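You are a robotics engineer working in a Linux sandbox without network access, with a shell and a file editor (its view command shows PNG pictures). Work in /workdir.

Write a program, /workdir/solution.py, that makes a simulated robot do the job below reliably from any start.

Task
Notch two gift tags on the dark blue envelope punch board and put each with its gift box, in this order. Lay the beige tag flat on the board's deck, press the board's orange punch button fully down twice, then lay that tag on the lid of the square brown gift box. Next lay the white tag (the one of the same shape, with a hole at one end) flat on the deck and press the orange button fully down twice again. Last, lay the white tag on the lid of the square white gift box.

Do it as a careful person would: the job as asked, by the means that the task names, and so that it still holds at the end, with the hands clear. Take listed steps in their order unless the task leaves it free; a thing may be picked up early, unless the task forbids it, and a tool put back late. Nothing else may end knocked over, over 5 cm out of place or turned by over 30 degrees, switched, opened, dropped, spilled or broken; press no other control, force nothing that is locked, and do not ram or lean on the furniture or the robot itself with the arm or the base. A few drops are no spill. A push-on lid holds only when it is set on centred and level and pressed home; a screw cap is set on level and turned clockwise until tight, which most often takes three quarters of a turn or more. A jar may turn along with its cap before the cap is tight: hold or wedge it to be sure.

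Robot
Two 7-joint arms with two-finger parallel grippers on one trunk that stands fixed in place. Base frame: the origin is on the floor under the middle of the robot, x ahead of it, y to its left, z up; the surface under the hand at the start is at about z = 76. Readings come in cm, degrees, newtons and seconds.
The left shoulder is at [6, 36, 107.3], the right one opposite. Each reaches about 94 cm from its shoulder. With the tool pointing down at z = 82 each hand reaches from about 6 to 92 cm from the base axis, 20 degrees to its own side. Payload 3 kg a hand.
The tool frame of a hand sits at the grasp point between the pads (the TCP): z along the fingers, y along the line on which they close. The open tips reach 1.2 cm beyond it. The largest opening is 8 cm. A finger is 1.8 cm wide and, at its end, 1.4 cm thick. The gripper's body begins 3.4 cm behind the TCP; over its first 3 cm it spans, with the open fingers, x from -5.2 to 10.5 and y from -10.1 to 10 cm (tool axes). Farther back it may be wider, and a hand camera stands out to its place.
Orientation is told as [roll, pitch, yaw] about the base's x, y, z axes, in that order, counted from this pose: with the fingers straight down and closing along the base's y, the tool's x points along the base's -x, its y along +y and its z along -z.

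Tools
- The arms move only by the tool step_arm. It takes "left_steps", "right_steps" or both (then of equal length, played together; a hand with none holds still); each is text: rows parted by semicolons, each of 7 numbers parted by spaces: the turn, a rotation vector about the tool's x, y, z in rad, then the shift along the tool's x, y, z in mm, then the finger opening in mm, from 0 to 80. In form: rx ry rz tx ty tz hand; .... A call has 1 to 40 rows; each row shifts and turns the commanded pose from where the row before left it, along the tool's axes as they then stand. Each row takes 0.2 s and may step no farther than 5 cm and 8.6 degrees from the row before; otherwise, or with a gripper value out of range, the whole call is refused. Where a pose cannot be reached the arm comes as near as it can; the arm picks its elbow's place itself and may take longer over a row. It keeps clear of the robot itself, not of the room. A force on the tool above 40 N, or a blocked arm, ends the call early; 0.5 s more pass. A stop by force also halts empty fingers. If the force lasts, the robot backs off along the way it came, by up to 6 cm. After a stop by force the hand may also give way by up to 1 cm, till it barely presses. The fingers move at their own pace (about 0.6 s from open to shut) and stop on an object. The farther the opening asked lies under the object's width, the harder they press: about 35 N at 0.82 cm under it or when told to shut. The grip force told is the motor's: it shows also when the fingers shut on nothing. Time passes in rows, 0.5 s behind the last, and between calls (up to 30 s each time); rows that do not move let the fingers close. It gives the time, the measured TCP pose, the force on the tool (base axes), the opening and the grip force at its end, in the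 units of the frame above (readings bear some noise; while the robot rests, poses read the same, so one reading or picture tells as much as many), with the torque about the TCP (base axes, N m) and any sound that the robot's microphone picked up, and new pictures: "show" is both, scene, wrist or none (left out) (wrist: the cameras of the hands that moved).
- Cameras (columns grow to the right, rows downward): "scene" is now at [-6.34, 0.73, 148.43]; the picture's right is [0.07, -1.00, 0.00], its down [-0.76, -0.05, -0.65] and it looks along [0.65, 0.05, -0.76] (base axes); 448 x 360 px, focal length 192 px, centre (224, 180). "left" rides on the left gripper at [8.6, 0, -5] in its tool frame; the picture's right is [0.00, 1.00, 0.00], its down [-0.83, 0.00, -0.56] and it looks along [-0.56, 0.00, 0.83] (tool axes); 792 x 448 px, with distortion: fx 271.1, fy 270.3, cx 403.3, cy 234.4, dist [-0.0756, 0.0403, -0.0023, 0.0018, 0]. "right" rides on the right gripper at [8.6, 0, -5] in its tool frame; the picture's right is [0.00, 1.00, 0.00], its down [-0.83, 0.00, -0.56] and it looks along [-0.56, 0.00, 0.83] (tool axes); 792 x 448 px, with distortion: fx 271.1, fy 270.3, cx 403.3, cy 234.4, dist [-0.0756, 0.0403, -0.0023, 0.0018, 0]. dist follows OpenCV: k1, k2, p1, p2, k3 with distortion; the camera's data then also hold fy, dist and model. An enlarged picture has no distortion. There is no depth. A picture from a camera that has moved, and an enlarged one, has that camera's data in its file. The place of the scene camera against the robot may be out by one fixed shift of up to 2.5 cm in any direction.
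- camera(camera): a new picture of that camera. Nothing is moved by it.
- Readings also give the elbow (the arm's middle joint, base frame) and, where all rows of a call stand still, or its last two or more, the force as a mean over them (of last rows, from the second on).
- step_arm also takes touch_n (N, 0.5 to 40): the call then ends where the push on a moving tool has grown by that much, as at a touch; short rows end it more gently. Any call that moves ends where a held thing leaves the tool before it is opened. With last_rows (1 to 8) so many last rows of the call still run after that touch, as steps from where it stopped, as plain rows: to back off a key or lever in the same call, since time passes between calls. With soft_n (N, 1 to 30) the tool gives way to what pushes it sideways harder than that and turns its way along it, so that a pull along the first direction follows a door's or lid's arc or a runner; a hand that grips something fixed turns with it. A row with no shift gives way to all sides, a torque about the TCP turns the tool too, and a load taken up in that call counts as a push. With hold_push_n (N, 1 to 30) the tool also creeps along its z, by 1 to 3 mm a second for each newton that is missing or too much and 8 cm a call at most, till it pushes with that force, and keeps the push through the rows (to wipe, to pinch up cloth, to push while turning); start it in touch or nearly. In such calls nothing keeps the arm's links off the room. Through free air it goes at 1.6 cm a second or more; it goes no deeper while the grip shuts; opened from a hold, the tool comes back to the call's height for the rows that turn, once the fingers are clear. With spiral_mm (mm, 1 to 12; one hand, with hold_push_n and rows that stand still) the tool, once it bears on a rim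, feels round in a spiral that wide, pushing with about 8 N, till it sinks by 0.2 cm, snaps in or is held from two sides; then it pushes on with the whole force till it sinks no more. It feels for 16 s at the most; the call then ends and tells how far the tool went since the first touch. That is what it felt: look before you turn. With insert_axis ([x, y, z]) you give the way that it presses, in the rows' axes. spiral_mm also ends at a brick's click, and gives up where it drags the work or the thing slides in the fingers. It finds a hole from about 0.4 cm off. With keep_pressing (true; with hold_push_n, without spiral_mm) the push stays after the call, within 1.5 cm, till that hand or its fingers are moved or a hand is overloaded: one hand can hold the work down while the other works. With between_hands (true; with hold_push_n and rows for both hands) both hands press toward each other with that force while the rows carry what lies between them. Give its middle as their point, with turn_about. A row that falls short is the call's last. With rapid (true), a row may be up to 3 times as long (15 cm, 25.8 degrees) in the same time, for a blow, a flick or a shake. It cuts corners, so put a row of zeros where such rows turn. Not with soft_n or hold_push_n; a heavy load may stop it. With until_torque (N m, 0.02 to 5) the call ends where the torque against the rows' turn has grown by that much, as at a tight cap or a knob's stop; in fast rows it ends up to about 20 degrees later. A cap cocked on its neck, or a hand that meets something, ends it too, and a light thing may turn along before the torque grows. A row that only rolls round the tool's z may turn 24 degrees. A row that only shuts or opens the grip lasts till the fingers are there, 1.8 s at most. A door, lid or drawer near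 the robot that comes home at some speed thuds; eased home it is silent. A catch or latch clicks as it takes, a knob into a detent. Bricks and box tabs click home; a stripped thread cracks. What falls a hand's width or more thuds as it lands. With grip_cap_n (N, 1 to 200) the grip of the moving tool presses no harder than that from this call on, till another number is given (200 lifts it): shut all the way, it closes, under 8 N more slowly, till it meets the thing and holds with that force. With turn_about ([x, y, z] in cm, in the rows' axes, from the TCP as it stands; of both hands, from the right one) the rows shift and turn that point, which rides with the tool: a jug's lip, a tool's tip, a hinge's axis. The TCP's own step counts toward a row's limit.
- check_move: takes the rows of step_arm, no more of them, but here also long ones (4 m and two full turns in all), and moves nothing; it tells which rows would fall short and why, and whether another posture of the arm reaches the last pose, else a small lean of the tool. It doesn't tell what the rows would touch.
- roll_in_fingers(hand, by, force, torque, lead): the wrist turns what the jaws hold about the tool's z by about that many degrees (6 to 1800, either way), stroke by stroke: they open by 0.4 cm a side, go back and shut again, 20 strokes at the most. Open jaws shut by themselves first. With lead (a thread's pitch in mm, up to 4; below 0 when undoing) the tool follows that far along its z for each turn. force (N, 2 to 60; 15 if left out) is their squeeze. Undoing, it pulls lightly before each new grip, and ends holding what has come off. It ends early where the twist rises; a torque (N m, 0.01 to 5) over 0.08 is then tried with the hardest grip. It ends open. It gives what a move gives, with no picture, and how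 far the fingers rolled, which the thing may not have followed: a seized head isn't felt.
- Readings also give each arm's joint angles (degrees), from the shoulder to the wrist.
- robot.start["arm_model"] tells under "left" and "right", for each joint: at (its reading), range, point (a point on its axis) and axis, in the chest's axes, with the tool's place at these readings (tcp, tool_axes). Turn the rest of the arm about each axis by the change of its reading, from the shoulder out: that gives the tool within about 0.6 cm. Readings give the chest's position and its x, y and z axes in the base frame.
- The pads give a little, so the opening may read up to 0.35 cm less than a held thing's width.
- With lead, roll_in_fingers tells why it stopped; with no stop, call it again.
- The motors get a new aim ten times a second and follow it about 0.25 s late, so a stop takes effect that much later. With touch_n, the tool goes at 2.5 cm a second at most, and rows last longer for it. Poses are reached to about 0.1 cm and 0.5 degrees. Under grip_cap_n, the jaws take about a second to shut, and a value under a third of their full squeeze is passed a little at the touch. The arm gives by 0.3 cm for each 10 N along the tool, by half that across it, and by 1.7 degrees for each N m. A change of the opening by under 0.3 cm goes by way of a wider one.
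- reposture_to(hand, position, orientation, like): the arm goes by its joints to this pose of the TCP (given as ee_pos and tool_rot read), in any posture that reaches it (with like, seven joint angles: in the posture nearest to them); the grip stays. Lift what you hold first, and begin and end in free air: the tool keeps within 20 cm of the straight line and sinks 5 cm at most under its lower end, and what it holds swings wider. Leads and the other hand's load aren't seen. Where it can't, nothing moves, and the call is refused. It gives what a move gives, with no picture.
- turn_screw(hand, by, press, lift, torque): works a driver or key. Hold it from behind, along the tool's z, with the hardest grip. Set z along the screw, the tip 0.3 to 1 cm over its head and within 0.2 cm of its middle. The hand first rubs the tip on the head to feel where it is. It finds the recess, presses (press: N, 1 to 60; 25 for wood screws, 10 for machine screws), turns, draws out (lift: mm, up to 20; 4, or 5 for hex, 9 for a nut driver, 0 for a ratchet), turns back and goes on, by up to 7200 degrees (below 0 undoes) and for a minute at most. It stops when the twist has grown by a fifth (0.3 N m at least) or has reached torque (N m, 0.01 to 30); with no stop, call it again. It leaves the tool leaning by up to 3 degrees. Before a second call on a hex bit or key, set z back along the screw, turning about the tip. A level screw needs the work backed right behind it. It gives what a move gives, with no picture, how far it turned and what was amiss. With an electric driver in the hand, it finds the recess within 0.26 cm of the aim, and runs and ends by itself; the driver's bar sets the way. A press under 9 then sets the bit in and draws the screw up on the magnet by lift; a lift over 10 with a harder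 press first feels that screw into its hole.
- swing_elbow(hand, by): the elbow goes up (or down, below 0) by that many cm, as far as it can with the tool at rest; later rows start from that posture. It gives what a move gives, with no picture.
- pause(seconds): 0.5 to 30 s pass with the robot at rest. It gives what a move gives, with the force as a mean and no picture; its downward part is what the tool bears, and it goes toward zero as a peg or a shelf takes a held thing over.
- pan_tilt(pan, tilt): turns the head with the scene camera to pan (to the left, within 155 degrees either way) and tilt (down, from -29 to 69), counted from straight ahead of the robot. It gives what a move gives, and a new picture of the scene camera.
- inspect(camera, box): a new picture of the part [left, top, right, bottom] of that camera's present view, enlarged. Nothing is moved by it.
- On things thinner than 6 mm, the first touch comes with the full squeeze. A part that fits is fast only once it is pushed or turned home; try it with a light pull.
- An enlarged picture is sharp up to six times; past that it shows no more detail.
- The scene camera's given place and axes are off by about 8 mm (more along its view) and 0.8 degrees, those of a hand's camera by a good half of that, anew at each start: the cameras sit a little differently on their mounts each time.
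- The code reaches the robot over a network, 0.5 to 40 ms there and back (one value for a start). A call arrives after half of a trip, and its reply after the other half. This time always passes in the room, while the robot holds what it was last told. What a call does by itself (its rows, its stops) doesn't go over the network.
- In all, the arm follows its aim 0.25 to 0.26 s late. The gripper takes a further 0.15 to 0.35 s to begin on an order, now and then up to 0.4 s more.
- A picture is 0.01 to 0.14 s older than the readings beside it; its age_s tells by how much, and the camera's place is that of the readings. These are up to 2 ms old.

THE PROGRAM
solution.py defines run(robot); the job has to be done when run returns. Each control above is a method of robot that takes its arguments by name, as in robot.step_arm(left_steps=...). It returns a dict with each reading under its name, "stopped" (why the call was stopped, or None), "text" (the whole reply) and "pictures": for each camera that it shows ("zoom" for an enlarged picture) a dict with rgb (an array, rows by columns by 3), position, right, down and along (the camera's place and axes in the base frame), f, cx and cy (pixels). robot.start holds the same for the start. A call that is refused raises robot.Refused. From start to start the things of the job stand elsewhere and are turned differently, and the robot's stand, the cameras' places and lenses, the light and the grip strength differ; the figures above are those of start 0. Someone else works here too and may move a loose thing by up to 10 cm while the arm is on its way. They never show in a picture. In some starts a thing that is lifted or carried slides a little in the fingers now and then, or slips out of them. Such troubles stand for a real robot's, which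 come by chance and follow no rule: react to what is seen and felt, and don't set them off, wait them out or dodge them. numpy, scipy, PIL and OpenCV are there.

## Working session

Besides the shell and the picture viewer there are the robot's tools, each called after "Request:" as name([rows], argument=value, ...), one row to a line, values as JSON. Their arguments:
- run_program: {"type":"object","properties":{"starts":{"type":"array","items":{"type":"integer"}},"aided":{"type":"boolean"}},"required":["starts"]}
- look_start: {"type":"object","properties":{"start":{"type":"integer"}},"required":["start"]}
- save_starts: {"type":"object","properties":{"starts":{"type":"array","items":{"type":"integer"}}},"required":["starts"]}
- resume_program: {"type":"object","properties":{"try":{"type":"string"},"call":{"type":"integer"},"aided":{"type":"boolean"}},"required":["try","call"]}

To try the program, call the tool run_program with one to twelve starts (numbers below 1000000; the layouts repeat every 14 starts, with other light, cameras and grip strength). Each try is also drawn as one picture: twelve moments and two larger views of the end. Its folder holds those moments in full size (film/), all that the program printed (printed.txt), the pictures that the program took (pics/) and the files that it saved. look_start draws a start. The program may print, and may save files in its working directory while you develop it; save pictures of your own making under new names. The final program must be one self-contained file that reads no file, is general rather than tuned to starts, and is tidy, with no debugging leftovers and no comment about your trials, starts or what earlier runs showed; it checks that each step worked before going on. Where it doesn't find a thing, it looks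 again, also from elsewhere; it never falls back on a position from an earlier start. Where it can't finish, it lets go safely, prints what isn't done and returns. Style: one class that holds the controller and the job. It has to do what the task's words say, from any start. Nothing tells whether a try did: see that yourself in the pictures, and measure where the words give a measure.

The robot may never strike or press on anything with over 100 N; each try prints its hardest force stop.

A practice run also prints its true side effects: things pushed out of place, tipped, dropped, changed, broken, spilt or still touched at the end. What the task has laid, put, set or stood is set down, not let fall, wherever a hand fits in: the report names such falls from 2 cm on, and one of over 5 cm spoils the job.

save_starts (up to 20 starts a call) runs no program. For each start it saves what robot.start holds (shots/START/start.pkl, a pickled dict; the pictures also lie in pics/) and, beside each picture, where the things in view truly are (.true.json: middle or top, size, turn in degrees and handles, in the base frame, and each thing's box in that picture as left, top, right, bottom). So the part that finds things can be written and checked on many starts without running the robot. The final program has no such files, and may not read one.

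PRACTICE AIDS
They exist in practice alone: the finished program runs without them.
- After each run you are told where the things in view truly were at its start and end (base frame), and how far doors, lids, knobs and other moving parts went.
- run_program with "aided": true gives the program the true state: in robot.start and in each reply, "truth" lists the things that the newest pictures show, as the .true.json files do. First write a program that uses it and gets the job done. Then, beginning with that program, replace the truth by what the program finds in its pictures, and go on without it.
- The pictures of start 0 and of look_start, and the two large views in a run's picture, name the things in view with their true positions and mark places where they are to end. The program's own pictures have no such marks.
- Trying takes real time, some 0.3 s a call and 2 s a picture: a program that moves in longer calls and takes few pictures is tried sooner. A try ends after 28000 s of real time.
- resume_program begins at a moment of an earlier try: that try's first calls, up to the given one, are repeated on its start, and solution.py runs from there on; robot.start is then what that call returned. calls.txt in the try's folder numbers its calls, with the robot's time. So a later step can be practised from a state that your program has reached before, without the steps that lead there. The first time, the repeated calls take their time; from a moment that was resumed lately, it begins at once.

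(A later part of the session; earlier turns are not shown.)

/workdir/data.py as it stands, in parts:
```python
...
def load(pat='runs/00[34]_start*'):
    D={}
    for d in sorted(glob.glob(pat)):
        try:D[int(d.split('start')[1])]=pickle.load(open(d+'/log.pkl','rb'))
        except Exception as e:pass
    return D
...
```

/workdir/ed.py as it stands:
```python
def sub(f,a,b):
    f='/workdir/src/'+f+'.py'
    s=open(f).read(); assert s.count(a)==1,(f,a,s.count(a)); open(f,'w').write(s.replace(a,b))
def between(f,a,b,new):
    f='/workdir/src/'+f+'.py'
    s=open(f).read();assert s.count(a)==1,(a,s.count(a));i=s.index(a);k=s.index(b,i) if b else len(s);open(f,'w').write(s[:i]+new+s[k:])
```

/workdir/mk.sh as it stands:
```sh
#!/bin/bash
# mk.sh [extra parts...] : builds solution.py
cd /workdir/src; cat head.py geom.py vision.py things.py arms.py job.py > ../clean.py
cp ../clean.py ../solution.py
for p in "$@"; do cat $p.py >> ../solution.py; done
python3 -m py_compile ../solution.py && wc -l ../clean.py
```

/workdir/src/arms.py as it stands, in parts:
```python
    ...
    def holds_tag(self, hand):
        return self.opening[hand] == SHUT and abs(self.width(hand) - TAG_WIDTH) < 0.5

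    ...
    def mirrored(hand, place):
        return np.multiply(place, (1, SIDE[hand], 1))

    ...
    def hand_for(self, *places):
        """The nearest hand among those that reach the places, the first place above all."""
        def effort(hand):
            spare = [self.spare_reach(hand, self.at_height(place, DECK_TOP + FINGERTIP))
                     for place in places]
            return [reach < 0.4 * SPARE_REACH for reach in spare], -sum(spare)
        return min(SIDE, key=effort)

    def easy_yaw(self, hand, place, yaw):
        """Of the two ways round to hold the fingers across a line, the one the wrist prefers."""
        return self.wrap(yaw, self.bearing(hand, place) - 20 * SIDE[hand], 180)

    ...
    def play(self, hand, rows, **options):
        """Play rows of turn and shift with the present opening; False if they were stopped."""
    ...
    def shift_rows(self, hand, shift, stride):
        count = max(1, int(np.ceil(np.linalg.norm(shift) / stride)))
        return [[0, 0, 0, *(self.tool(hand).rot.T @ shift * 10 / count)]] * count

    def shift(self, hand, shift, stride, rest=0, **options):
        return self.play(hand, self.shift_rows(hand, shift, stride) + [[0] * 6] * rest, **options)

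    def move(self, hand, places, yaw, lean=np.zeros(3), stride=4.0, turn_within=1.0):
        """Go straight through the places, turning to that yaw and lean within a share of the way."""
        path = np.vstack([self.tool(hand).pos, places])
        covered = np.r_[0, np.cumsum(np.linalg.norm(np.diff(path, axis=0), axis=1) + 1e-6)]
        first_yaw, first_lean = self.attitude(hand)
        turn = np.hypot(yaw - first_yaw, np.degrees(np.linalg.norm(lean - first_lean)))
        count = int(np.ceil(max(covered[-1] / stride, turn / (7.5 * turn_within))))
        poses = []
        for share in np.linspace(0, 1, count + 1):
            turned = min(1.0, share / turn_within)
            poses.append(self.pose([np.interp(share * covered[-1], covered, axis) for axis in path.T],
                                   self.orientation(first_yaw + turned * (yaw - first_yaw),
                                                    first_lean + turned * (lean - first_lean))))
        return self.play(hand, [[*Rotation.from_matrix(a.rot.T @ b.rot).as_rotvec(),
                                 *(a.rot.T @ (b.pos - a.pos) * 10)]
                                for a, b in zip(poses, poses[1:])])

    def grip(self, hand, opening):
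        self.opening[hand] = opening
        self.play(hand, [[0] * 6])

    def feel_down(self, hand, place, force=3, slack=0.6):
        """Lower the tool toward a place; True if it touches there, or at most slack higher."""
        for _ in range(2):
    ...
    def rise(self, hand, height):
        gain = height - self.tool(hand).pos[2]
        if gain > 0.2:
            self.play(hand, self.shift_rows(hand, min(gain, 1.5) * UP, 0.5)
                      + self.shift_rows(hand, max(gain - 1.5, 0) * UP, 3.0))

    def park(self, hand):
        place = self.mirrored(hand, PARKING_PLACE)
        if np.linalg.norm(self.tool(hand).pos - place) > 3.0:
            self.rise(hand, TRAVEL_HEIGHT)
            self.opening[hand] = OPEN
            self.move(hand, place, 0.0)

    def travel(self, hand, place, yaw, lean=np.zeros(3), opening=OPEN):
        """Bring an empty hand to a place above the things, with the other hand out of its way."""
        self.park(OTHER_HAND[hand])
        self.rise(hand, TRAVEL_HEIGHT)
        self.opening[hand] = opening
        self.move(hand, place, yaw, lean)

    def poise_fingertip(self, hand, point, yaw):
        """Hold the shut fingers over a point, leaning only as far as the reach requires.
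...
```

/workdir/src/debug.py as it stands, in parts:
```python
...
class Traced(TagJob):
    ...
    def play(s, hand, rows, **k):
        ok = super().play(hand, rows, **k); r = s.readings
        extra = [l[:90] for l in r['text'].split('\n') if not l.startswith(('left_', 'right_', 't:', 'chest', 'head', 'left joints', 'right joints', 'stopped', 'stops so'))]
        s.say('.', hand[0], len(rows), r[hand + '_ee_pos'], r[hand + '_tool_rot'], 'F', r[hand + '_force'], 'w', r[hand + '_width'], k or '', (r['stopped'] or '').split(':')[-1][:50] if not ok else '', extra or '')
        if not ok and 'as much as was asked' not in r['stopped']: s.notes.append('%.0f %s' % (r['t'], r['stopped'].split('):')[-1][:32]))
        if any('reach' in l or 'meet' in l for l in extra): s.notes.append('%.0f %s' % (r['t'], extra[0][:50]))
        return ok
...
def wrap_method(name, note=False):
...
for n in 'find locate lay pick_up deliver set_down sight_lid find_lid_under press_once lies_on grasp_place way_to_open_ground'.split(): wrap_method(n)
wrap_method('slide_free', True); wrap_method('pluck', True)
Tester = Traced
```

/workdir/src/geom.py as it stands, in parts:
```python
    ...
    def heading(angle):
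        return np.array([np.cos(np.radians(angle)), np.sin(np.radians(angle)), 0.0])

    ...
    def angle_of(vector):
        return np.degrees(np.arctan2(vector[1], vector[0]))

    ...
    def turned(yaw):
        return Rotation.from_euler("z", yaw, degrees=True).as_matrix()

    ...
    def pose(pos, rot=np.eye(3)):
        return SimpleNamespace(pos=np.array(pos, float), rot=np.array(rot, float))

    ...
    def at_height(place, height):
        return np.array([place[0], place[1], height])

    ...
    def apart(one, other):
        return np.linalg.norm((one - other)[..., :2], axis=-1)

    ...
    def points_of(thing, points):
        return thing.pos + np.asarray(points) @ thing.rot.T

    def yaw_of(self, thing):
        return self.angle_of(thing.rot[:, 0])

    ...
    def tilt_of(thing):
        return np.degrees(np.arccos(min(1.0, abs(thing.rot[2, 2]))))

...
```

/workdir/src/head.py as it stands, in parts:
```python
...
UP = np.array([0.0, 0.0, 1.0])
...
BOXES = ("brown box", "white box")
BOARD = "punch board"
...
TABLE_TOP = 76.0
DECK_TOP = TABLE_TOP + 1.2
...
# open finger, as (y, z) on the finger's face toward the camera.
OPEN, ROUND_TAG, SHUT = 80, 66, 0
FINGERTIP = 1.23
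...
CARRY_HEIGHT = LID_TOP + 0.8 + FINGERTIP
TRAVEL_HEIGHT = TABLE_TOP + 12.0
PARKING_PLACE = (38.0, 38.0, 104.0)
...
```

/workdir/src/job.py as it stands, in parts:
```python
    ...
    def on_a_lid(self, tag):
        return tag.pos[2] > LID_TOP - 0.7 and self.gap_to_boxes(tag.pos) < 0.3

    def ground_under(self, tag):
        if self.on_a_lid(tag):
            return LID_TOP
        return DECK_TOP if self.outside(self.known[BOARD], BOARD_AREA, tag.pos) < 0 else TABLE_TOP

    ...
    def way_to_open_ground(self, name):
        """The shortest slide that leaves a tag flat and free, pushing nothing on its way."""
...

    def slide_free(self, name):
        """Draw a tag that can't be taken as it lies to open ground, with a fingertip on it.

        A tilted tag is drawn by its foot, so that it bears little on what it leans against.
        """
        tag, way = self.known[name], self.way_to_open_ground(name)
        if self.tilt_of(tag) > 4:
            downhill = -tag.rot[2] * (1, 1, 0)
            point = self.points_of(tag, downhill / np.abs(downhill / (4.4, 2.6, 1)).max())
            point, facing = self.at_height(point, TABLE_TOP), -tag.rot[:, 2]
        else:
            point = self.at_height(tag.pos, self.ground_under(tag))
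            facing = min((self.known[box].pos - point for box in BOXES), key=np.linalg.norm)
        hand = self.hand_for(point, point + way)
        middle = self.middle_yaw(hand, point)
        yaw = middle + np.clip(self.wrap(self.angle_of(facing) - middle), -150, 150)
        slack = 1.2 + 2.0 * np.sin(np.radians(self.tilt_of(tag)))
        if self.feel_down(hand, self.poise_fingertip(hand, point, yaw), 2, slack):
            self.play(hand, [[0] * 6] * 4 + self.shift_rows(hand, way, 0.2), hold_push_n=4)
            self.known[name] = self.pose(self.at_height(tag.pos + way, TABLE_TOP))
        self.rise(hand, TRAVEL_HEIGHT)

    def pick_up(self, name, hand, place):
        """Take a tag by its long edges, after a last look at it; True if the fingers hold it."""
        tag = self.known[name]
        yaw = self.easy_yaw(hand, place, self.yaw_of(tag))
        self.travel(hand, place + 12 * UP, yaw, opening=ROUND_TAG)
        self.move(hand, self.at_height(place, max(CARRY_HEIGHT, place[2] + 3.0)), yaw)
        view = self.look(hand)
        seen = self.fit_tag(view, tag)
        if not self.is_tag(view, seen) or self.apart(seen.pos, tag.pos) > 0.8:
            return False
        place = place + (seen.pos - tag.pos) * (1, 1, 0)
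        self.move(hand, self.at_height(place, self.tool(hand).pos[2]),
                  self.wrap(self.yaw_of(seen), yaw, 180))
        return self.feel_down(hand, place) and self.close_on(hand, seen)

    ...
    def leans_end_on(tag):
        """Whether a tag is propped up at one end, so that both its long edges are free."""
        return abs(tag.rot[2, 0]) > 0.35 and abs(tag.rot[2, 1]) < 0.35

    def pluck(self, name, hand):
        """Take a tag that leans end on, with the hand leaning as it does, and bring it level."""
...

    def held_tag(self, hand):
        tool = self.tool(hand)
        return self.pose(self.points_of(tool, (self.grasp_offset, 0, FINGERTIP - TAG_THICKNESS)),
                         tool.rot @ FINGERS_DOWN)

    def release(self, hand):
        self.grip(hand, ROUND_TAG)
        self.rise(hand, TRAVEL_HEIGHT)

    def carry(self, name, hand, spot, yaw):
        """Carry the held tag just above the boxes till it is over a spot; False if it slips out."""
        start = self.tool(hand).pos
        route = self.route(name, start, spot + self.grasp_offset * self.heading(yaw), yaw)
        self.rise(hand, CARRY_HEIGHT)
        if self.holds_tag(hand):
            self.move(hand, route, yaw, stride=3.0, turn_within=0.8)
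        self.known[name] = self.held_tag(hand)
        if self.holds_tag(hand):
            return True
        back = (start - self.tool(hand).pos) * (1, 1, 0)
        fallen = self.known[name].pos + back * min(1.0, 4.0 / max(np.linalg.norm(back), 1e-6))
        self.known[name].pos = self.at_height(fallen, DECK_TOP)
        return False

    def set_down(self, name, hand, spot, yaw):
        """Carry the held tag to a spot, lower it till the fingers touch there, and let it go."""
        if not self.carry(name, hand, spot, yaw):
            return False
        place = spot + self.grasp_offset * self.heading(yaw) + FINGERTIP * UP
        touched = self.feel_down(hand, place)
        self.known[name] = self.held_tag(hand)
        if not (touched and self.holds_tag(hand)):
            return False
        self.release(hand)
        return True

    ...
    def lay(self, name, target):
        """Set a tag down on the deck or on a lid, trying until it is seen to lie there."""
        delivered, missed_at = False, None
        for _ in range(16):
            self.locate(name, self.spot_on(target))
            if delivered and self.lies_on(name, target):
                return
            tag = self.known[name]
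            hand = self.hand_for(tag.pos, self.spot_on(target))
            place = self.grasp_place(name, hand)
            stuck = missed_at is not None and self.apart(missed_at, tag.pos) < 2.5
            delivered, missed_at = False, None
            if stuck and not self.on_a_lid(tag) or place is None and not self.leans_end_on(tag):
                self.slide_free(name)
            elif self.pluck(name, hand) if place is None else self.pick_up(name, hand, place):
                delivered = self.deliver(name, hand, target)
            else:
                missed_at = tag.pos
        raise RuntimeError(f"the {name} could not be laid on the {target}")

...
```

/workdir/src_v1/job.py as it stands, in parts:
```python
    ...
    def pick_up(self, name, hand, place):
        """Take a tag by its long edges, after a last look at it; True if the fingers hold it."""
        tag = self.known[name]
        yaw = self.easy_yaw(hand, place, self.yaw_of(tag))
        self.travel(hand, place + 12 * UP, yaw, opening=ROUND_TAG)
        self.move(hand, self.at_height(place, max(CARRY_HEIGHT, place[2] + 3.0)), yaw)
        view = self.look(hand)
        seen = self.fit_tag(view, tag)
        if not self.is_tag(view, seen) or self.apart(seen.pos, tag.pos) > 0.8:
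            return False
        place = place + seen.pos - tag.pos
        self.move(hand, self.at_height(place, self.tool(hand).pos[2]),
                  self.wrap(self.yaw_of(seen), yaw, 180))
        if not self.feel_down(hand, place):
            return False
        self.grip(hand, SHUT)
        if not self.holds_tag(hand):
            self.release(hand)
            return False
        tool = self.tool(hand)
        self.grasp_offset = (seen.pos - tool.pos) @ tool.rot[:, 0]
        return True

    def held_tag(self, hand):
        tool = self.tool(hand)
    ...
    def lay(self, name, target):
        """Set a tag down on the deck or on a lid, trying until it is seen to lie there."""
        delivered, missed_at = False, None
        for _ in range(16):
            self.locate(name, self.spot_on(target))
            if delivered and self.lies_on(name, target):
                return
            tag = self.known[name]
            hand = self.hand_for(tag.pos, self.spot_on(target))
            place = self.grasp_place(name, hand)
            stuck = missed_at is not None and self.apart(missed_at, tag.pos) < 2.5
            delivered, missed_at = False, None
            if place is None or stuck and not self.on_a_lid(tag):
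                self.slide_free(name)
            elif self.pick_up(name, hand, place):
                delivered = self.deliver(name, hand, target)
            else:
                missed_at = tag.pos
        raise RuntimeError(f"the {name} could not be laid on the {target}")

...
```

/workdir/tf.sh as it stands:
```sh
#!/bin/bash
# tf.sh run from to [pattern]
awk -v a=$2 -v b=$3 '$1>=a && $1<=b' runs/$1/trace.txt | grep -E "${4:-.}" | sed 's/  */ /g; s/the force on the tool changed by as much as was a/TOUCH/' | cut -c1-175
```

```bash
cd /workdir && python3 - <<'E'
from ed import *
between('job','    def slide_free(','    def pick_up(','''    def draw_by_edges(self, hand, tag, way):
        """Pinch a tag that leans end on, lightly, and draw it off its prop and down."""
        along = np.clip(4.5 - 2.0 / abs(tag.rot[2, 0]), 0.0, 2.2) * -np.sign(tag.rot[2, 0])
        place = self.points_of(tag, (along, 0, 0)) + (FINGERTIP - 1.1) * UP
        yaw = self.easy_yaw(hand, place, self.angle_of(tag.rot[:, 1]) + 90)
        self.travel(hand, place + 12 * UP, yaw, opening=ROUND_TAG + 6)
        self.move(hand, self.at_height(place, CARRY_HEIGHT + 1.0), yaw)
        self.shift(hand, place - self.tool(hand).pos, 0.15, touch_n=2)
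        self.grip(hand, LIGHT_GRIP)
        end = self.at_height(place + way, TABLE_TOP + FINGERTIP + 0.3)
        self.shift(hand, end - self.tool(hand).pos, 0.4, touch_n=12)
        self.grip(hand, ROUND_TAG)

    def draw_by_fingertip(self, hand, tag, way):
        """Draw a tag along under a fingertip: by its middle, or by its foot if it is tilted."""
        if self.tilt_of(tag) > 4:
            downhill = -tag.rot[2] * (1, 1, 0)
            point = self.points_of(tag, downhill / np.abs(downhill / (4.4, 2.6, 1)).max())
            point, facing = self.at_height(point, TABLE_TOP), -tag.rot[:, 2]
        else:
            point = self.at_height(tag.pos, self.ground_under(tag))
            facing = min((self.known[box].pos - point for box in BOXES), key=np.linalg.norm)
        place = self.poise_fingertip(hand, point, self.easy_yaw(hand, point, self.angle_of(facing)))
        if self.feel_down(hand, place, 2, slack=1.2 + 2.0 * np.sin(np.radians(self.tilt_of(tag)))):
            self.play(hand, [[0] * 6] * 4 + self.shift_rows(hand, way, 0.2), hold_push_n=4)

    def slide_free(self, name):
        """Bring a tag that can't be taken as it lies to open ground."""
        tag, way = self.known[name], self.way_to_open_ground(name)
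        hand = self.hand_for(tag.pos, tag.pos + way)
        if abs(tag.rot[2, 0]) > 0.3 and abs(tag.rot[2, 1]) < 0.35:
            self.draw_by_edges(hand, tag, way)
        else:
            self.draw_by_fingertip(hand, tag, way)
        self.rise(hand, TRAVEL_HEIGHT)
        self.known[name] = self.pose(self.at_height(tag.pos + 0.8 * way, TABLE_TOP),
                                     self.turned(self.yaw_of(tag)))

''')
between('job','        return self.feel_down(hand, place) and self.close_on','    def held_tag(','''        if not self.feel_down(hand, place):
            return False
        self.grip(hand, SHUT)
        if not self.holds_tag(hand):
            self.release(hand)
            return False
        tool = self.tool(hand)
        self.grasp_offset = (seen.pos - tool.pos) @ tool.rot[:, 0]
        return True

''')
sub('job','''            if stuck and not self.on_a_lid(tag) or place is None and not self.leans_end_on(tag):
                self.slide_free(name)
            elif self.pluck(name, hand) if place is None else self.pick_up(name, hand, place):
''','''            if place is None or stuck and not self.on_a_lid(tag):
                self.slide_free(name)
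            elif self.pick_up(name, hand, place):
''')
between('job','    def carry(','    def set_down(','''    def carry(self, name, hand, spot, yaw):
        """Carry the held tag just above the boxes; True if it arrives over the spot, still held.

        A tag that slips out is expected a little way back along the route.
        """
        start = self.tool(hand).pos
        route = self.route(name, start, spot + self.grasp_offset * self.heading(yaw), yaw)
        self.rise(hand, CARRY_HEIGHT)
        arrived = self.holds_tag(hand) and self.move(hand, route, yaw, stride=3.0, turn_within=0.8)
        tag = self.known[name] = self.held_tag(hand)
        if not self.holds_tag(hand):
            trail = np.vstack([np.linspace(a, b, int(self.apart(a, b)) + 1)
                               for a, b in zip([start, *route], route)])
            fallen = trail[max(0, self.apart(trail, tag.pos).argmin() - 5)]
            tag.pos = self.at_height(fallen, DECK_TOP)
        return arrived and self.holds_tag(hand)

''')
sub('head','OPEN, ROUND_TAG, SHUT = 80, 66, 0','OPEN, ROUND_TAG, LIGHT_GRIP, SHUT = 80, 66, 52, 0')
sub('arms','''        return self.play(hand, [[*Rotation.from_matrix(a.rot.T @ b.rot).as_rotvec(),
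                                 *(a.rot.T @ (b.pos - a.pos) * 10)]
                                for a, b in zip(poses, poses[1:])])
''','''        self.play(hand, [[*Rotation.from_matrix(a.rot.T @ b.rot).as_rotvec(),
                          *(a.rot.T @ (b.pos - a.pos) * 10)] for a, b in zip(poses, poses[1:])])
        tool, aim = self.tool(hand), poses[-1]
        return np.linalg.norm(tool.pos - aim.pos) < 1.5 and np.linalg.norm(tool.rot - aim.rot) < 0.15
''')
sub('arms','''        """Go straight through the places, turning to that yaw and lean within a share of the way."""
''','''        """Go straight through the places; True if the tool arrives.

        It turns evenly to the given yaw and lean within a share of the way.
        """
''')
sub('arms','''        self.opening[hand] = opening
        self.move(hand, place, yaw, lean)
''','''        self.opening[hand] = opening
        if not self.move(hand, place, yaw, lean):
            self.unwind(hand)
            self.move(hand, place, yaw, lean)
''')
sub('arms','''    def park(self''','''    def unwind(self, hand):
        """Bring an arm whose joints have run into their limits back to an easy posture."""
        self.rise(hand, PARKING_PLACE[2])
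        self.readings.update(self.robot.reposture_to(
            hand=hand, position=self.mirrored(hand, PARKING_PLACE).tolist(), orientation=[0, 0, 0],
            like=list(self.robot.start[f"{hand}_joint angles"])))

    def park(self''')
sub('debug',"wrap_method('pluck', True)","wrap_method('unwind', True); wrap_method('draw_by_edges', True)")
sub('debug',"        if any('reach' in l","        if len(s.notes) < 25 and any('reach' in l")
sub('debug',"'w', r[hand + '_width'],","'w', r[hand + '_width'], np.round(r[hand + '_joint angles']).astype(int)[2:],")
E
cat > src/unw.py <<'E'
class Unw(Traced):
    def do(s):
        s.opening['right'] = 66
        print(s.readings['right_joint angles'], s.readings['right_ee_pos'])
        s.robot.start['right_joint angles'] = [5.0, -14.7, 4.6, 136.5, 1.4, 58.2, 8.7]
        s.travel('right', np.array([50., -27, 92]), 0.0)
        print(s.readings['right_joint angles'], s.readings['right_ee_pos'], s.readings['right_tool_rot'])
Tester = Unw
E
./mk.sh debug unw debug_run; grep -E " 31[0-9]\.[0-9] s" runs/010_start0/calls.txt
```

```text
1045 ../clean.py
109 310.4 s step_arm
110 311.6 s step_arm
111 312.8 s step_arm
112 312.8 s camera
113 318.1 s step_arm
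114 319.4 s step_arm
```

Request:
resume_program(try="010_start0", call=110, aided=true)

```text
start 0: the program ran to its end; ended at 321 s after 5 calls; force stops 0; side effects: none; picture: runs/011_start0/film.png
truly, at the start (base frame, cm): chipboard tag middle [54.1, 9.9, 76.1], turned 116.0 degrees; punch board deck top [74.0, 0.3, 77.2], turned -90.0 degrees; orange punch button middle [82.5, -1.7, 79.1], slid to -0.0 (shut 0.0, open 0.8); brown gift box lid top [55.0, -14.0, 79.7], turned -90.0 degrees; chipboard tag middle [55.1, 22.4, 76.1], turned -168.0 degrees; white gift box lid top [55.0, -27.0, 79.7], turned -90.0 degrees; card square middle [70.4, 33.5, 76.3]; gift box lid middle [55.0, -27.0, 78.9], turned -90.0 degrees; gift box middle [55.0, -27.0, 77.7], turned -90.0 degrees; craft mat middle [78.1, 31.5, 76.1], turned -86.0 degrees; gift box lid middle [55.0, -14.0, 78.9], turned -90.0 degrees; circle punch lever middle [69.7, -32.6, 80.2], turned to -0.0 degrees (shut 0.0, open 7.0); gift box middle [55.0, -14.0, 77.7], turned -90.0 degrees; ruler middle [79.0, 45.5, 76.1], turned 2.0 degrees; card square middle [84.4, 35.1, 76.3]; kitchen scale tare button middle [66.8, 57.9, 77.9], slid to -0.0 (shut 0.0, open 0.2)
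truly, at the end (base frame, cm): chipboard tag middle [54.3, -25.0, 79.8], turned -130.0 degrees; punch board deck top [74.0, 0.3, 77.2], turned -90.0 degrees; orange punch button middle [82.5, -1.7, 79.1], slid to -0.0 (shut 0.0, open 0.8); brown gift box lid top [55.0, -14.0, 79.7], turned -90.0 degrees; chipboard tag middle [55.1, 22.4, 76.1], turned -168.0 degrees; white gift box lid top [55.7, -27.1, 79.7], turned -87.0 degrees; gift box lid middle [55.7, -27.1, 78.9], turned -87.0 degrees; gift box middle [55.6, -27.1, 77.7], turned -87.0 degrees; gift box lid middle [55.0, -14.0, 78.9], turned -90.0 degrees; gift box middle [55.0, -14.0, 77.7], turned -90.0 degrees; circle punch lever middle [69.7, -32.6, 80.2], turned to -0.0 degrees (shut 0.0, open 7.0); circle punch middle [70.3, -32.5, 77.5], turned -86.0 degrees; heart punch lever middle [70.4, -43.5, 80.3], turned to -0.0 degrees (shut 0.0, open 7.0); heart punch middle [70.8, -43.5, 77.5], turned -95.0 degrees; scoring tool middle [79.7, -18.0, 76.7], turned 13.0 degrees; card square middle [50.0, 55.0, 76.0]
truly, parts that move: orange punch button slides from 0 (shut) to 8 (open) mm: -0 at the start, -0 to -0 on the way, -0 at the end; circle punch lever turns from 0 (shut) to 7 (open) degrees: -0 at the start, -0 to -0 on the way, -0 at the end; kitchen scale tare button slides from 0 (shut) to 2 (open) mm: -0 at the start, -0 to -0 on the way, -0 at the end; heart punch lever turns from 0 (shut) to 7 (open) degrees: -0 at the start, -0 to -0 on the way, -0 at the end; flower embosser lever turns from 0 (shut) to 7 (open) degrees: -0 at the start, -0 to -0 on the way, -0 at the end
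[33.3, 31.5, -28.4, 119.3, -151.9, -32.6, 118.8] [47.82, -27.03, 82.22]
[2.3, -2.2, 9.3, 146.7, 0.6, 35.6, 11.0] [49.85, -27.06, 91.98] [0.0, 0.1, 0.1]
t 321.1 looks 0 ['313 right hand out of reach, approached as far as the ', '314 right hand out of reach, approached as far as the ', '314 unwind', '315 right hand out of reach, approached as far as the ']
```

```bash
cd /workdir && cat > src/cases.py <<'E'
W, B, O = 'white box', 'brown box', 'white tag'
CASES = {0: [(W, -5.5, 0, 0), (W, -4.3, 0.5, 10), (B, -6.5, 0, -15), (B, -5.0, 3.5, 30)],
         5: [(B, -6.2, 1, 0), (W, -5.0, 2.5, 20), (BOARD, -17, 1, 20), (B, -4.6, 0, 50)]}
E
./mk.sh debug ids cases drops debug_run
```

```text
1045 ../clean.py
```

Request:
run_program(starts=[0,5], aided=true)

```text
start 0: the program ran to its end; ended at 406 s after 187 calls; force stops 0; side effects: none; picture: runs/012_start0/film.png
truly, at the start (base frame, cm): chipboard tag middle [54.1, 9.9, 76.1], turned 116.0 degrees; punch board deck top [74.0, 0.3, 77.2], turned -90.0 degrees; orange punch button middle [82.5, -1.7, 79.1], slid to -0.0 (shut 0.0, open 0.8); brown gift box lid top [55.0, -14.0, 79.7], turned -90.0 degrees; chipboard tag middle [55.1, 22.4, 76.1], turned -168.0 degrees; white gift box lid top [55.0, -27.0, 79.7], turned -90.0 degrees; card square middle [70.4, 33.5, 76.3]; gift box lid middle [55.0, -27.0, 78.9], turned -90.0 degrees; gift box middle [55.0, -27.0, 77.7], turned -90.0 degrees; craft mat middle [78.1, 31.5, 76.1], turned -86.0 degrees; gift box lid middle [55.0, -14.0, 78.9], turned -90.0 degrees; circle punch lever middle [69.7, -32.6, 80.2], turned to -0.0 degrees (shut 0.0, open 7.0); gift box middle [55.0, -14.0, 77.7], turned -90.0 degrees; ruler middle [79.0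, 45.5, 76.1], turned 2.0 degrees; card square middle [84.4, 35.1, 76.3]; kitchen scale tare button middle [66.8, 57.9, 77.9], slid to -0.0 (shut 0.0, open 0.2)
truly, at the end (base frame, cm): chipboard tag middle [55.9, -13.9, 79.8], turned -1.0 degrees; punch board deck top [74.0, 0.3, 77.2], turned -90.0 degrees; orange punch button middle [82.5, -1.7, 79.1], slid to -0.0 (shut 0.0, open 0.8); brown gift box lid top [56.2, -14.1, 79.7], turned -91.0 degrees; chipboard tag middle [55.1, 22.4, 76.1], turned -168.0 degrees; white gift box lid top [55.1, -26.9, 79.7], turned -90.0 degrees; gift box lid middle [55.1, -26.9, 78.9], turned -90.0 degrees; gift box middle [55.0, -27.0, 77.7], turned -90.0 degrees; card square middle [50.0, 55.0, 76.0]; gift box lid middle [56.2, -14.1, 78.9], turned -91.0 degrees; circle punch lever middle [69.7, -32.6, 80.2], turned to -0.0 degrees (shut 0.0, open 7.0); gift box middle [56.1, -14.1, 77.7], turned -91.0 degrees; heart punch lever middle [70.4, -43.5, 80.3], turned to -0.0 degrees (shut 0.0, open 7.0); card square middle [70.4, 33.5, 76.3]; circle punch middle [70.3, -32.5, 77.5], turned -86.0 degrees; kitchen scale tare button middle [66.8, 57.9, 77.9], slid to -0.0 (shut 0.0, open 0.2)
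truly, parts that move: orange punch button slides from 0 (shut) to 8 (open) mm: -0 at the start, -0 to -0 on the way, -0 at the end; circle punch lever turns from 0 (shut) to 7 (open) degrees: -0 at the start, -0 to -0 on the way, -0 at the end; kitchen scale tare button slides from 0 (shut) to 2 (open) mm: -0 at the start, -0 to -0 on the way, -0 at the end; heart punch lever turns from 0 (shut) to 7 (open) degrees: -0 at the start, -0 to -0 on the way, -0 at the end; flower embosser lever turns from 0 (shut) to 7 (open) degrees: -0 at the start, -0 to -0 on the way, -0 at the end
('white box', -5.5, 0, 0) ok looks 4 11 82s [([49.5, -26.9, 78.6], 0.0, 34)] ['44 no-sight_lid', '47 slide_free', '47 draw_by_edges']
('white box', -4.3, 0.5, 10) ok looks 11 19 102s [([49.1, -26.9, 78.5], 0.0, 32)] ['134 no-sight_lid', '148 slide_free', '148 draw_by_edges']
('brown box', -6.5, 0, -15) ok looks 19 26 88s [([48.2, -13.7, 78.3], -13.0, 27)] ['240 no-sight_lid', '243 slide_free', '243 draw_by_edges']
('brown box', -5.0, 3.5, 30) ok looks 26 38 112s [([49.1, -10.4, 78.6], 35.0, 29)] ['310 no-sight_lid', '323 slide_free', '323 draw_by_edges', '358 no-sight_lid']
t 405.6 looks 38 []

start 5: the program ran to its end; ended at 374 s after 150 calls; force stops 0; side effects: none; picture: runs/012_start5/film.png
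truly, at the start (base frame, cm): chipboard tag middle [51.2, -1.4, 76.1], turned -79.0 degrees; punch board deck top [74.0, 0.3, 77.2], turned -90.0 degrees; orange punch button middle [82.5, -1.7, 79.1], slid to -0.0 (shut 0.0, open 0.8); brown gift box lid top [55.0, -14.0, 79.7], turned -90.0 degrees; chipboard tag middle [60.2, 7.2, 76.1], turned 112.0 degrees; white gift box lid top [55.0, -27.0, 79.7], turned -90.0 degrees; gift box lid middle [55.0, -27.0, 78.9], turned -90.0 degrees; gift box middle [55.0, -27.0, 77.7], turned -90.0 degrees; circle punch lever middle [69.7, -32.6, 80.2], turned to -0.0 degrees (shut 0.0, open 7.0); gift box lid middle [55.0, -14.0, 78.9], turned -90.0 degrees; gift box middle [55.0, -14.0, 77.7], turned -90.0 degrees; heart punch lever middle [70.4, -43.4, 80.3], turned to -0.0 degrees (shut 0.0, open 7.0); circle punch middle [70.4, -32.5, 77.5], turned -86.0 degrees; heart punch middle [70.9, -43.5, 77.5], turned -95.0 degrees; flower embosser lever middle [71.3, -55.1, 80.8], turned to -0.0 degrees (shut 0.0, open 7.0); card square middle [70.4, 33.6, 76.3]
truly, at the end (base frame, cm): chipboard tag middle [61.9, -0.2, 76.3], turned -151.0 degrees; punch board deck top [74.0, 0.3, 77.2], turned -90.0 degrees; orange punch button middle [82.5, -1.7, 79.1], slid to -0.0 (shut 0.0, open 0.8); brown gift box lid top [55.0, -14.0, 79.7], turned -90.0 degrees; chipboard tag middle [60.2, 7.2, 76.1], turned 112.0 degrees; white gift box lid top [55.0, -26.9, 79.7], turned -90.0 degrees; gift box lid middle [55.0, -26.9, 78.9], turned -90.0 degrees; gift box middle [55.0, -27.0, 77.7], turned -90.0 degrees; card square middle [50.0, 55.0, 76.0]; gift box lid middle [55.0, -14.0, 78.9], turned -90.0 degrees; gift box middle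 [55.0, -14.0, 77.7], turned -90.0 degrees; circle punch lever middle [69.7, -32.6, 80.2], turned to -0.0 degrees (shut 0.0, open 7.0); heart punch lever middle [70.4, -43.4, 80.3], turned to -0.0 degrees (shut 0.0, open 7.0); card square middle [70.4, 33.6, 76.3]; circle punch middle [70.4, -32.5, 77.5], turned -86.0 degrees; heart punch middle [70.9, -43.5, 77.5], turned -95.0 degrees
truly, parts that move: orange punch button slides from 0 (shut) to 8 (open) mm: -0 at the start, -0 to -0 on the way, -0 at the end; circle punch lever turns from 0 (shut) to 7 (open) degrees: -0 at the start, -0 to -0 on the way, -0 at the end; heart punch lever turns from 0 (shut) to 7 (open) degrees: -0 at the start, -0 to -0 on the way, -0 at the end; flower embosser lever turns from 0 (shut) to 7 (open) degrees: -0 at the start, -0 to -0 on the way, -0 at the end; kitchen scale tare button slides from 0 (shut) to 2 (open) mm: -0 at the start, -0 to -0 on the way, -0 at the end
('brown box', -6.2, 1, 0) ok looks 4 11 78s [([48.4, -13.0, 78.2], -180.0, 29)] ['45 no-sight_lid', '48 slide_free', '48 draw_by_edges']
('white box', -5.0, 2.5, 20) ok looks 11 18 72s [([48.9, -24.5, 78.5], -159.0, 31)] ['118 no-sight_lid', '121 slide_free', '121 draw_by_edges']
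('punch board', -17, 1, 20) slides fail looks 18 31 195s [([65.5, -1.1, 76.9], -160.0, 11)] ['193 no-pick_up', '226 no-set_down', '228 slide_free', '262 slide_free', '295 slide_free', '326 slide_free']
t 373.6 looks 31 []
```

```bash
cd /workdir; ./tf.sh 012_start0 322 360 "LOOK|touch_n|hold_push|=> way|=> find|w 5\.[12]"; python3 - <<'E'
import pickle
L=pickle.load(open('runs/012_start0/log.pkl','rb'))
for i in range(18,34): print(i,L[i]['t'],[t['top'] for t in L[i]['truth'] if t['name']=='brown gift box lid'],end='; ')
E
echo; ./tf.sh 012_start5 168 200 "LOOK|touch_n|=> "; echo;  ./tf.sh 012_start5 226 374 "LOOK|touch_n|hold_push|=> way|=> find"
```

```text
 322.9 LOOK 29 [([49.1, -10.4, 78.6], 35.0, 29), ([55.1, 22.4, 76.1], -168.0, 0)]
 322.9 => find [<[ 48.97 -10.39 78.77] y35 t28 sup0.97 see1.00 eye0.58>]
 322.9 => way_to_open_ground [-5. 0. 0.]
 331.4 . r 25 [49.02, -10.38, 80.93] [0.1, 0.1, 28.5] F [0.0, 0.4, 1.4] w 7.16 [ 15 136 -14 23 12] {'touch_n': 2} TOUCH 
 332.5 . r 1 [49.01, -10.38, 80.93] [0.0, 0.1, 28.5] F [-0.8, -0.3, 0.2] w 5.19 [ 15 136 -14 23 12] 
 336.2 . r 16 [43.82, -10.35, 77.6] [0.0, 0.1, 28.5] F [-0.3, 0.8, 0.1] w 5.19 [ 12 143 -18 15 19] {'touch_n': 12} 
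 340.1 LOOK 30 [([44.4, -10.3, 76.1], 36.0, 0), ([55.1, 22.4, 76.1], -168.0, 0)]
 340.1 => find [<[ 44.43 -10.28 76.17] y35 t0 sup0.98 see1.00 eye0.51>]
 344.9 LOOK 31 [([44.4, -10.3, 76.1], 36.0, 0), ([55.1, 22.4, 76.1], -168.0, 0)]
 352.3 . r 36 [44.41, -10.18, 77.23] [-0.1, 0.0, 35.2] F [0.4, 0.2, 1.1] w 6.58 [ 12 142 -19 15 13] {'touch_n': 3} TOUCH 
 354.2 . r 1 [44.4, -10.17, 77.23] [-0.1, 0.0, 35.3] F [-0.3, -0.3, 0.0] w 5.26 [ 12 142 -19 15 13] 
 356.3 . r 4 [44.42, -10.24, 81.7] [-0.1, 0.0, 35.3] F [0.5, -0.2, -0.7] w 5.26 [ 18 144 -14 21 9] 
 358.1 . r 6 [56.84, -13.98, 81.77] [0.4, 0.3, -0.9] F [-0.9, 0.0, 0.2] w 5.26 [ 9 126 -7 29 29] 
 358.1 LOOK 32 [([56.8, -14.0, 80.6], -1.0, 1), ([55.1, 22.4, 76.1], -168.0, 0)]
18 201.0 [[55.0, -14.0, 79.7]]; 19 213.3 [[55.0, -14.0, 79.7]]; 20 225.8 [[55.0, -14.0, 79.7]]; 21 243.2 [[55.0, -14.0, 79.7]]; 22 263.1 [[55.0, -14.0, 79.7]]; 23 268.1 [[55.0, -14.0, 79.7]]; 24 281.1 [[55.0, -14.0, 79.7]]; 25 289.1 [[55.0, -14.0, 79.7]]; 26 292.5 [[55.0, -14.0, 79.7]]; 27 297.1 [[55.0, -14.0, 79.7]]; 28 313.0 [[55.0, -14.0, 79.7]]; 29 322.9 [[55.0, -14.0, 79.7]]; 30 340.1 [[56.2, -14.1, 79.7]]; 31 344.9 [[56.2, -14.1, 79.7]]; 32 358.1 [[56.2, -14.1, 79.7]]; 33 372.4 [[56.2, -14.1, 79.7]]; 
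 179.6 LOOK 18 [([54.8, -27.0, 79.8], -180.0, 0), ([60.2, 7.2, 76.1], 112.0, 0)]
 179.6 => find [<[ 54.75 -27.1 79.69] y-179 t2 sup0.85 see1.00 eye0.47>]
 179.6 => grasp_place [ 54.75 -27.1 80.93]
 192.8 LOOK 19 [([54.8, -27.0, 79.8], -180.0, 0), ([60.2, 7.2, 76.1], 112.0, 0)]
 192.8 => pick_up False
 195.7 LOOK 20 [([54.8, -27.0, 79.8], -180.0, 0), ([60.2, 7.2, 76.1], 112.0, 0)]
 195.7 => find [<[ 54.72 -27.08 79.78] y-179 t0 sup0.83 see1.00 eye0.53>]
 195.7 => grasp_place [ 54.72 -27.08 80.93]

 228.5 LOOK 22 [([65.5, -1.1, 76.9], -160.0, 11), ([60.2, 7.2, 76.1], 112.0, 0)]
 228.5 => find [<[65.42 -1.21 77.07] y-160 t10 sup0.94 see1.00 eye0.90>]
 228.5 => way_to_open_ground [-10. 1. 0.]
 241.4 . r 44 [60.45, -0.84, 77.47] [0.0, -0.1, -3.5] F [-0.1, 0.5, 1.0] w 0.01 [ 9 103 -11 35 43] {'touch_n': 2} TOUCH 
 253.5 . r 55 [50.37, 0.21, 77.23] [0.0, -0.1, -3.5] F [3.9, -1.4, 4.3] w 0.01 [ 9 120 -12 26 51] {'hold_push_n': 4} 
 257.7 LOOK 23 [([65.3, -0.9, 76.9], -159.0, 10), ([60.2, 7.2, 76.1], 112.0, 0)]
 257.7 => find [<[65. -1.01 77.12] y-158 t10 sup0.92 see1.00 eye0.79>]
 261.6 LOOK 24 [([65.3, -0.9, 76.9], -159.0, 10), ([60.2, 7.2, 76.1], 112.0, 0)]
 261.6 => find [<[65.25 -1.06 77.09] y-159 t10 sup0.94 see1.00 eye0.92>]
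 261.6 => way_to_open_ground [-10. 0. 0.]
 275.0 . r 44 [60.58, -0.6, 77.51] [-0.3, -0.1, -5.0] F [-0.2, -0.3, 0.9] w 0.0 [ 7 102 -9 36 44] {'touch_n': 2} TOUCH 
 286.9 . r 54 [50.6, -0.74, 77.23] [-0.2, -0.1, -5.0] F [3.1, -1.1, 3.0] w 0.0 [ 7 121 -10 26 50] {'hold_push_n': 4} 
 291.0 LOOK 25 [([64.7, -0.7, 76.8], -156.0, 9), ([60.2, 7.2, 76.1], 112.0, 0)]
 291.0 => find [<[64.48 -0.86 77. ] y-156 t9 sup0.94 see1.00 eye0.72>]
 294.8 LOOK 26 [([64.7, -0.7, 76.8], -156.0, 9), ([60.2, 7.2, 76.1], 112.0, 0)]
 294.8 => find [<[64.65 -0.79 76.94] y-156 t9 sup0.94 see1.00 eye0.88>]
 294.8 => way_to_open_ground [-9. 0. 0.]
 308.0 . r 44 [59.74, -0.57, 77.46] [-0.1, -0.1, -3.5] F [1.3, -1.0, 0.4] w 0.0 [ 6 104 -8 34 42] {'touch_n': 2} TOUCH 
 318.9 . r 49 [50.87, -0.4, 77.23] [-0.1, -0.2, -3.6] F [3.5, -2.3, 5.3] w 0.0 [ 6 120 -8 26 48] {'hold_push_n': 4} 
 322.3 LOOK 27 [([64.2, -0.4, 76.8], -153.0, 9), ([60.2, 7.2, 76.1], 112.0, 0)]
 322.3 => find [<[64.03 -0.63 76.9 ] y-153 t9 sup0.93 see1.00 eye0.76>]
 325.7 LOOK 28 [([64.2, -0.4, 76.8], -153.0, 9), ([60.2, 7.2, 76.1], 112.0, 0)]
 325.7 => find [<[64.15 -0.51 76.96] y-153 t9 sup0.94 see1.00 eye0.88>]
 325.7 => way_to_open_ground [-9. 0. 0.]
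 338.1 . r 44 [59.48, -0.18, 77.51] [0.0, 0.2, -6.0] F [-0.1, -0.4, 0.7] w 0.0 [ 5 104 -6 34 44] {'touch_n': 2} TOUCH 
 349.0 . r 49 [50.48, -0.14, 77.22] [0.0, 0.1, -6.0] F [2.4, -0.4, 3.0] w 0.0 [ 5 121 -7 26 49] {'hold_push_n': 4} 
 352.5 LOOK 29 [([61.9, -0.2, 76.3], -151.0, 3), ([60.2, 7.2, 76.1], 112.0, 0)]
 352.5 => find [<[61.71 -0.29 76.5 ] y-151 t0 sup0.76 see1.00 eye0.61>]
 362.1 LOOK 30 [([61.9, -0.2, 76.3], -151.0, 3), ([60.2, 7.2, 76.1], 112.0, 0)]
 362.1 => find [<[61.88 -0.41 76.44] y-151 t0 sup0.79 see1.00 eye0.83>]
```

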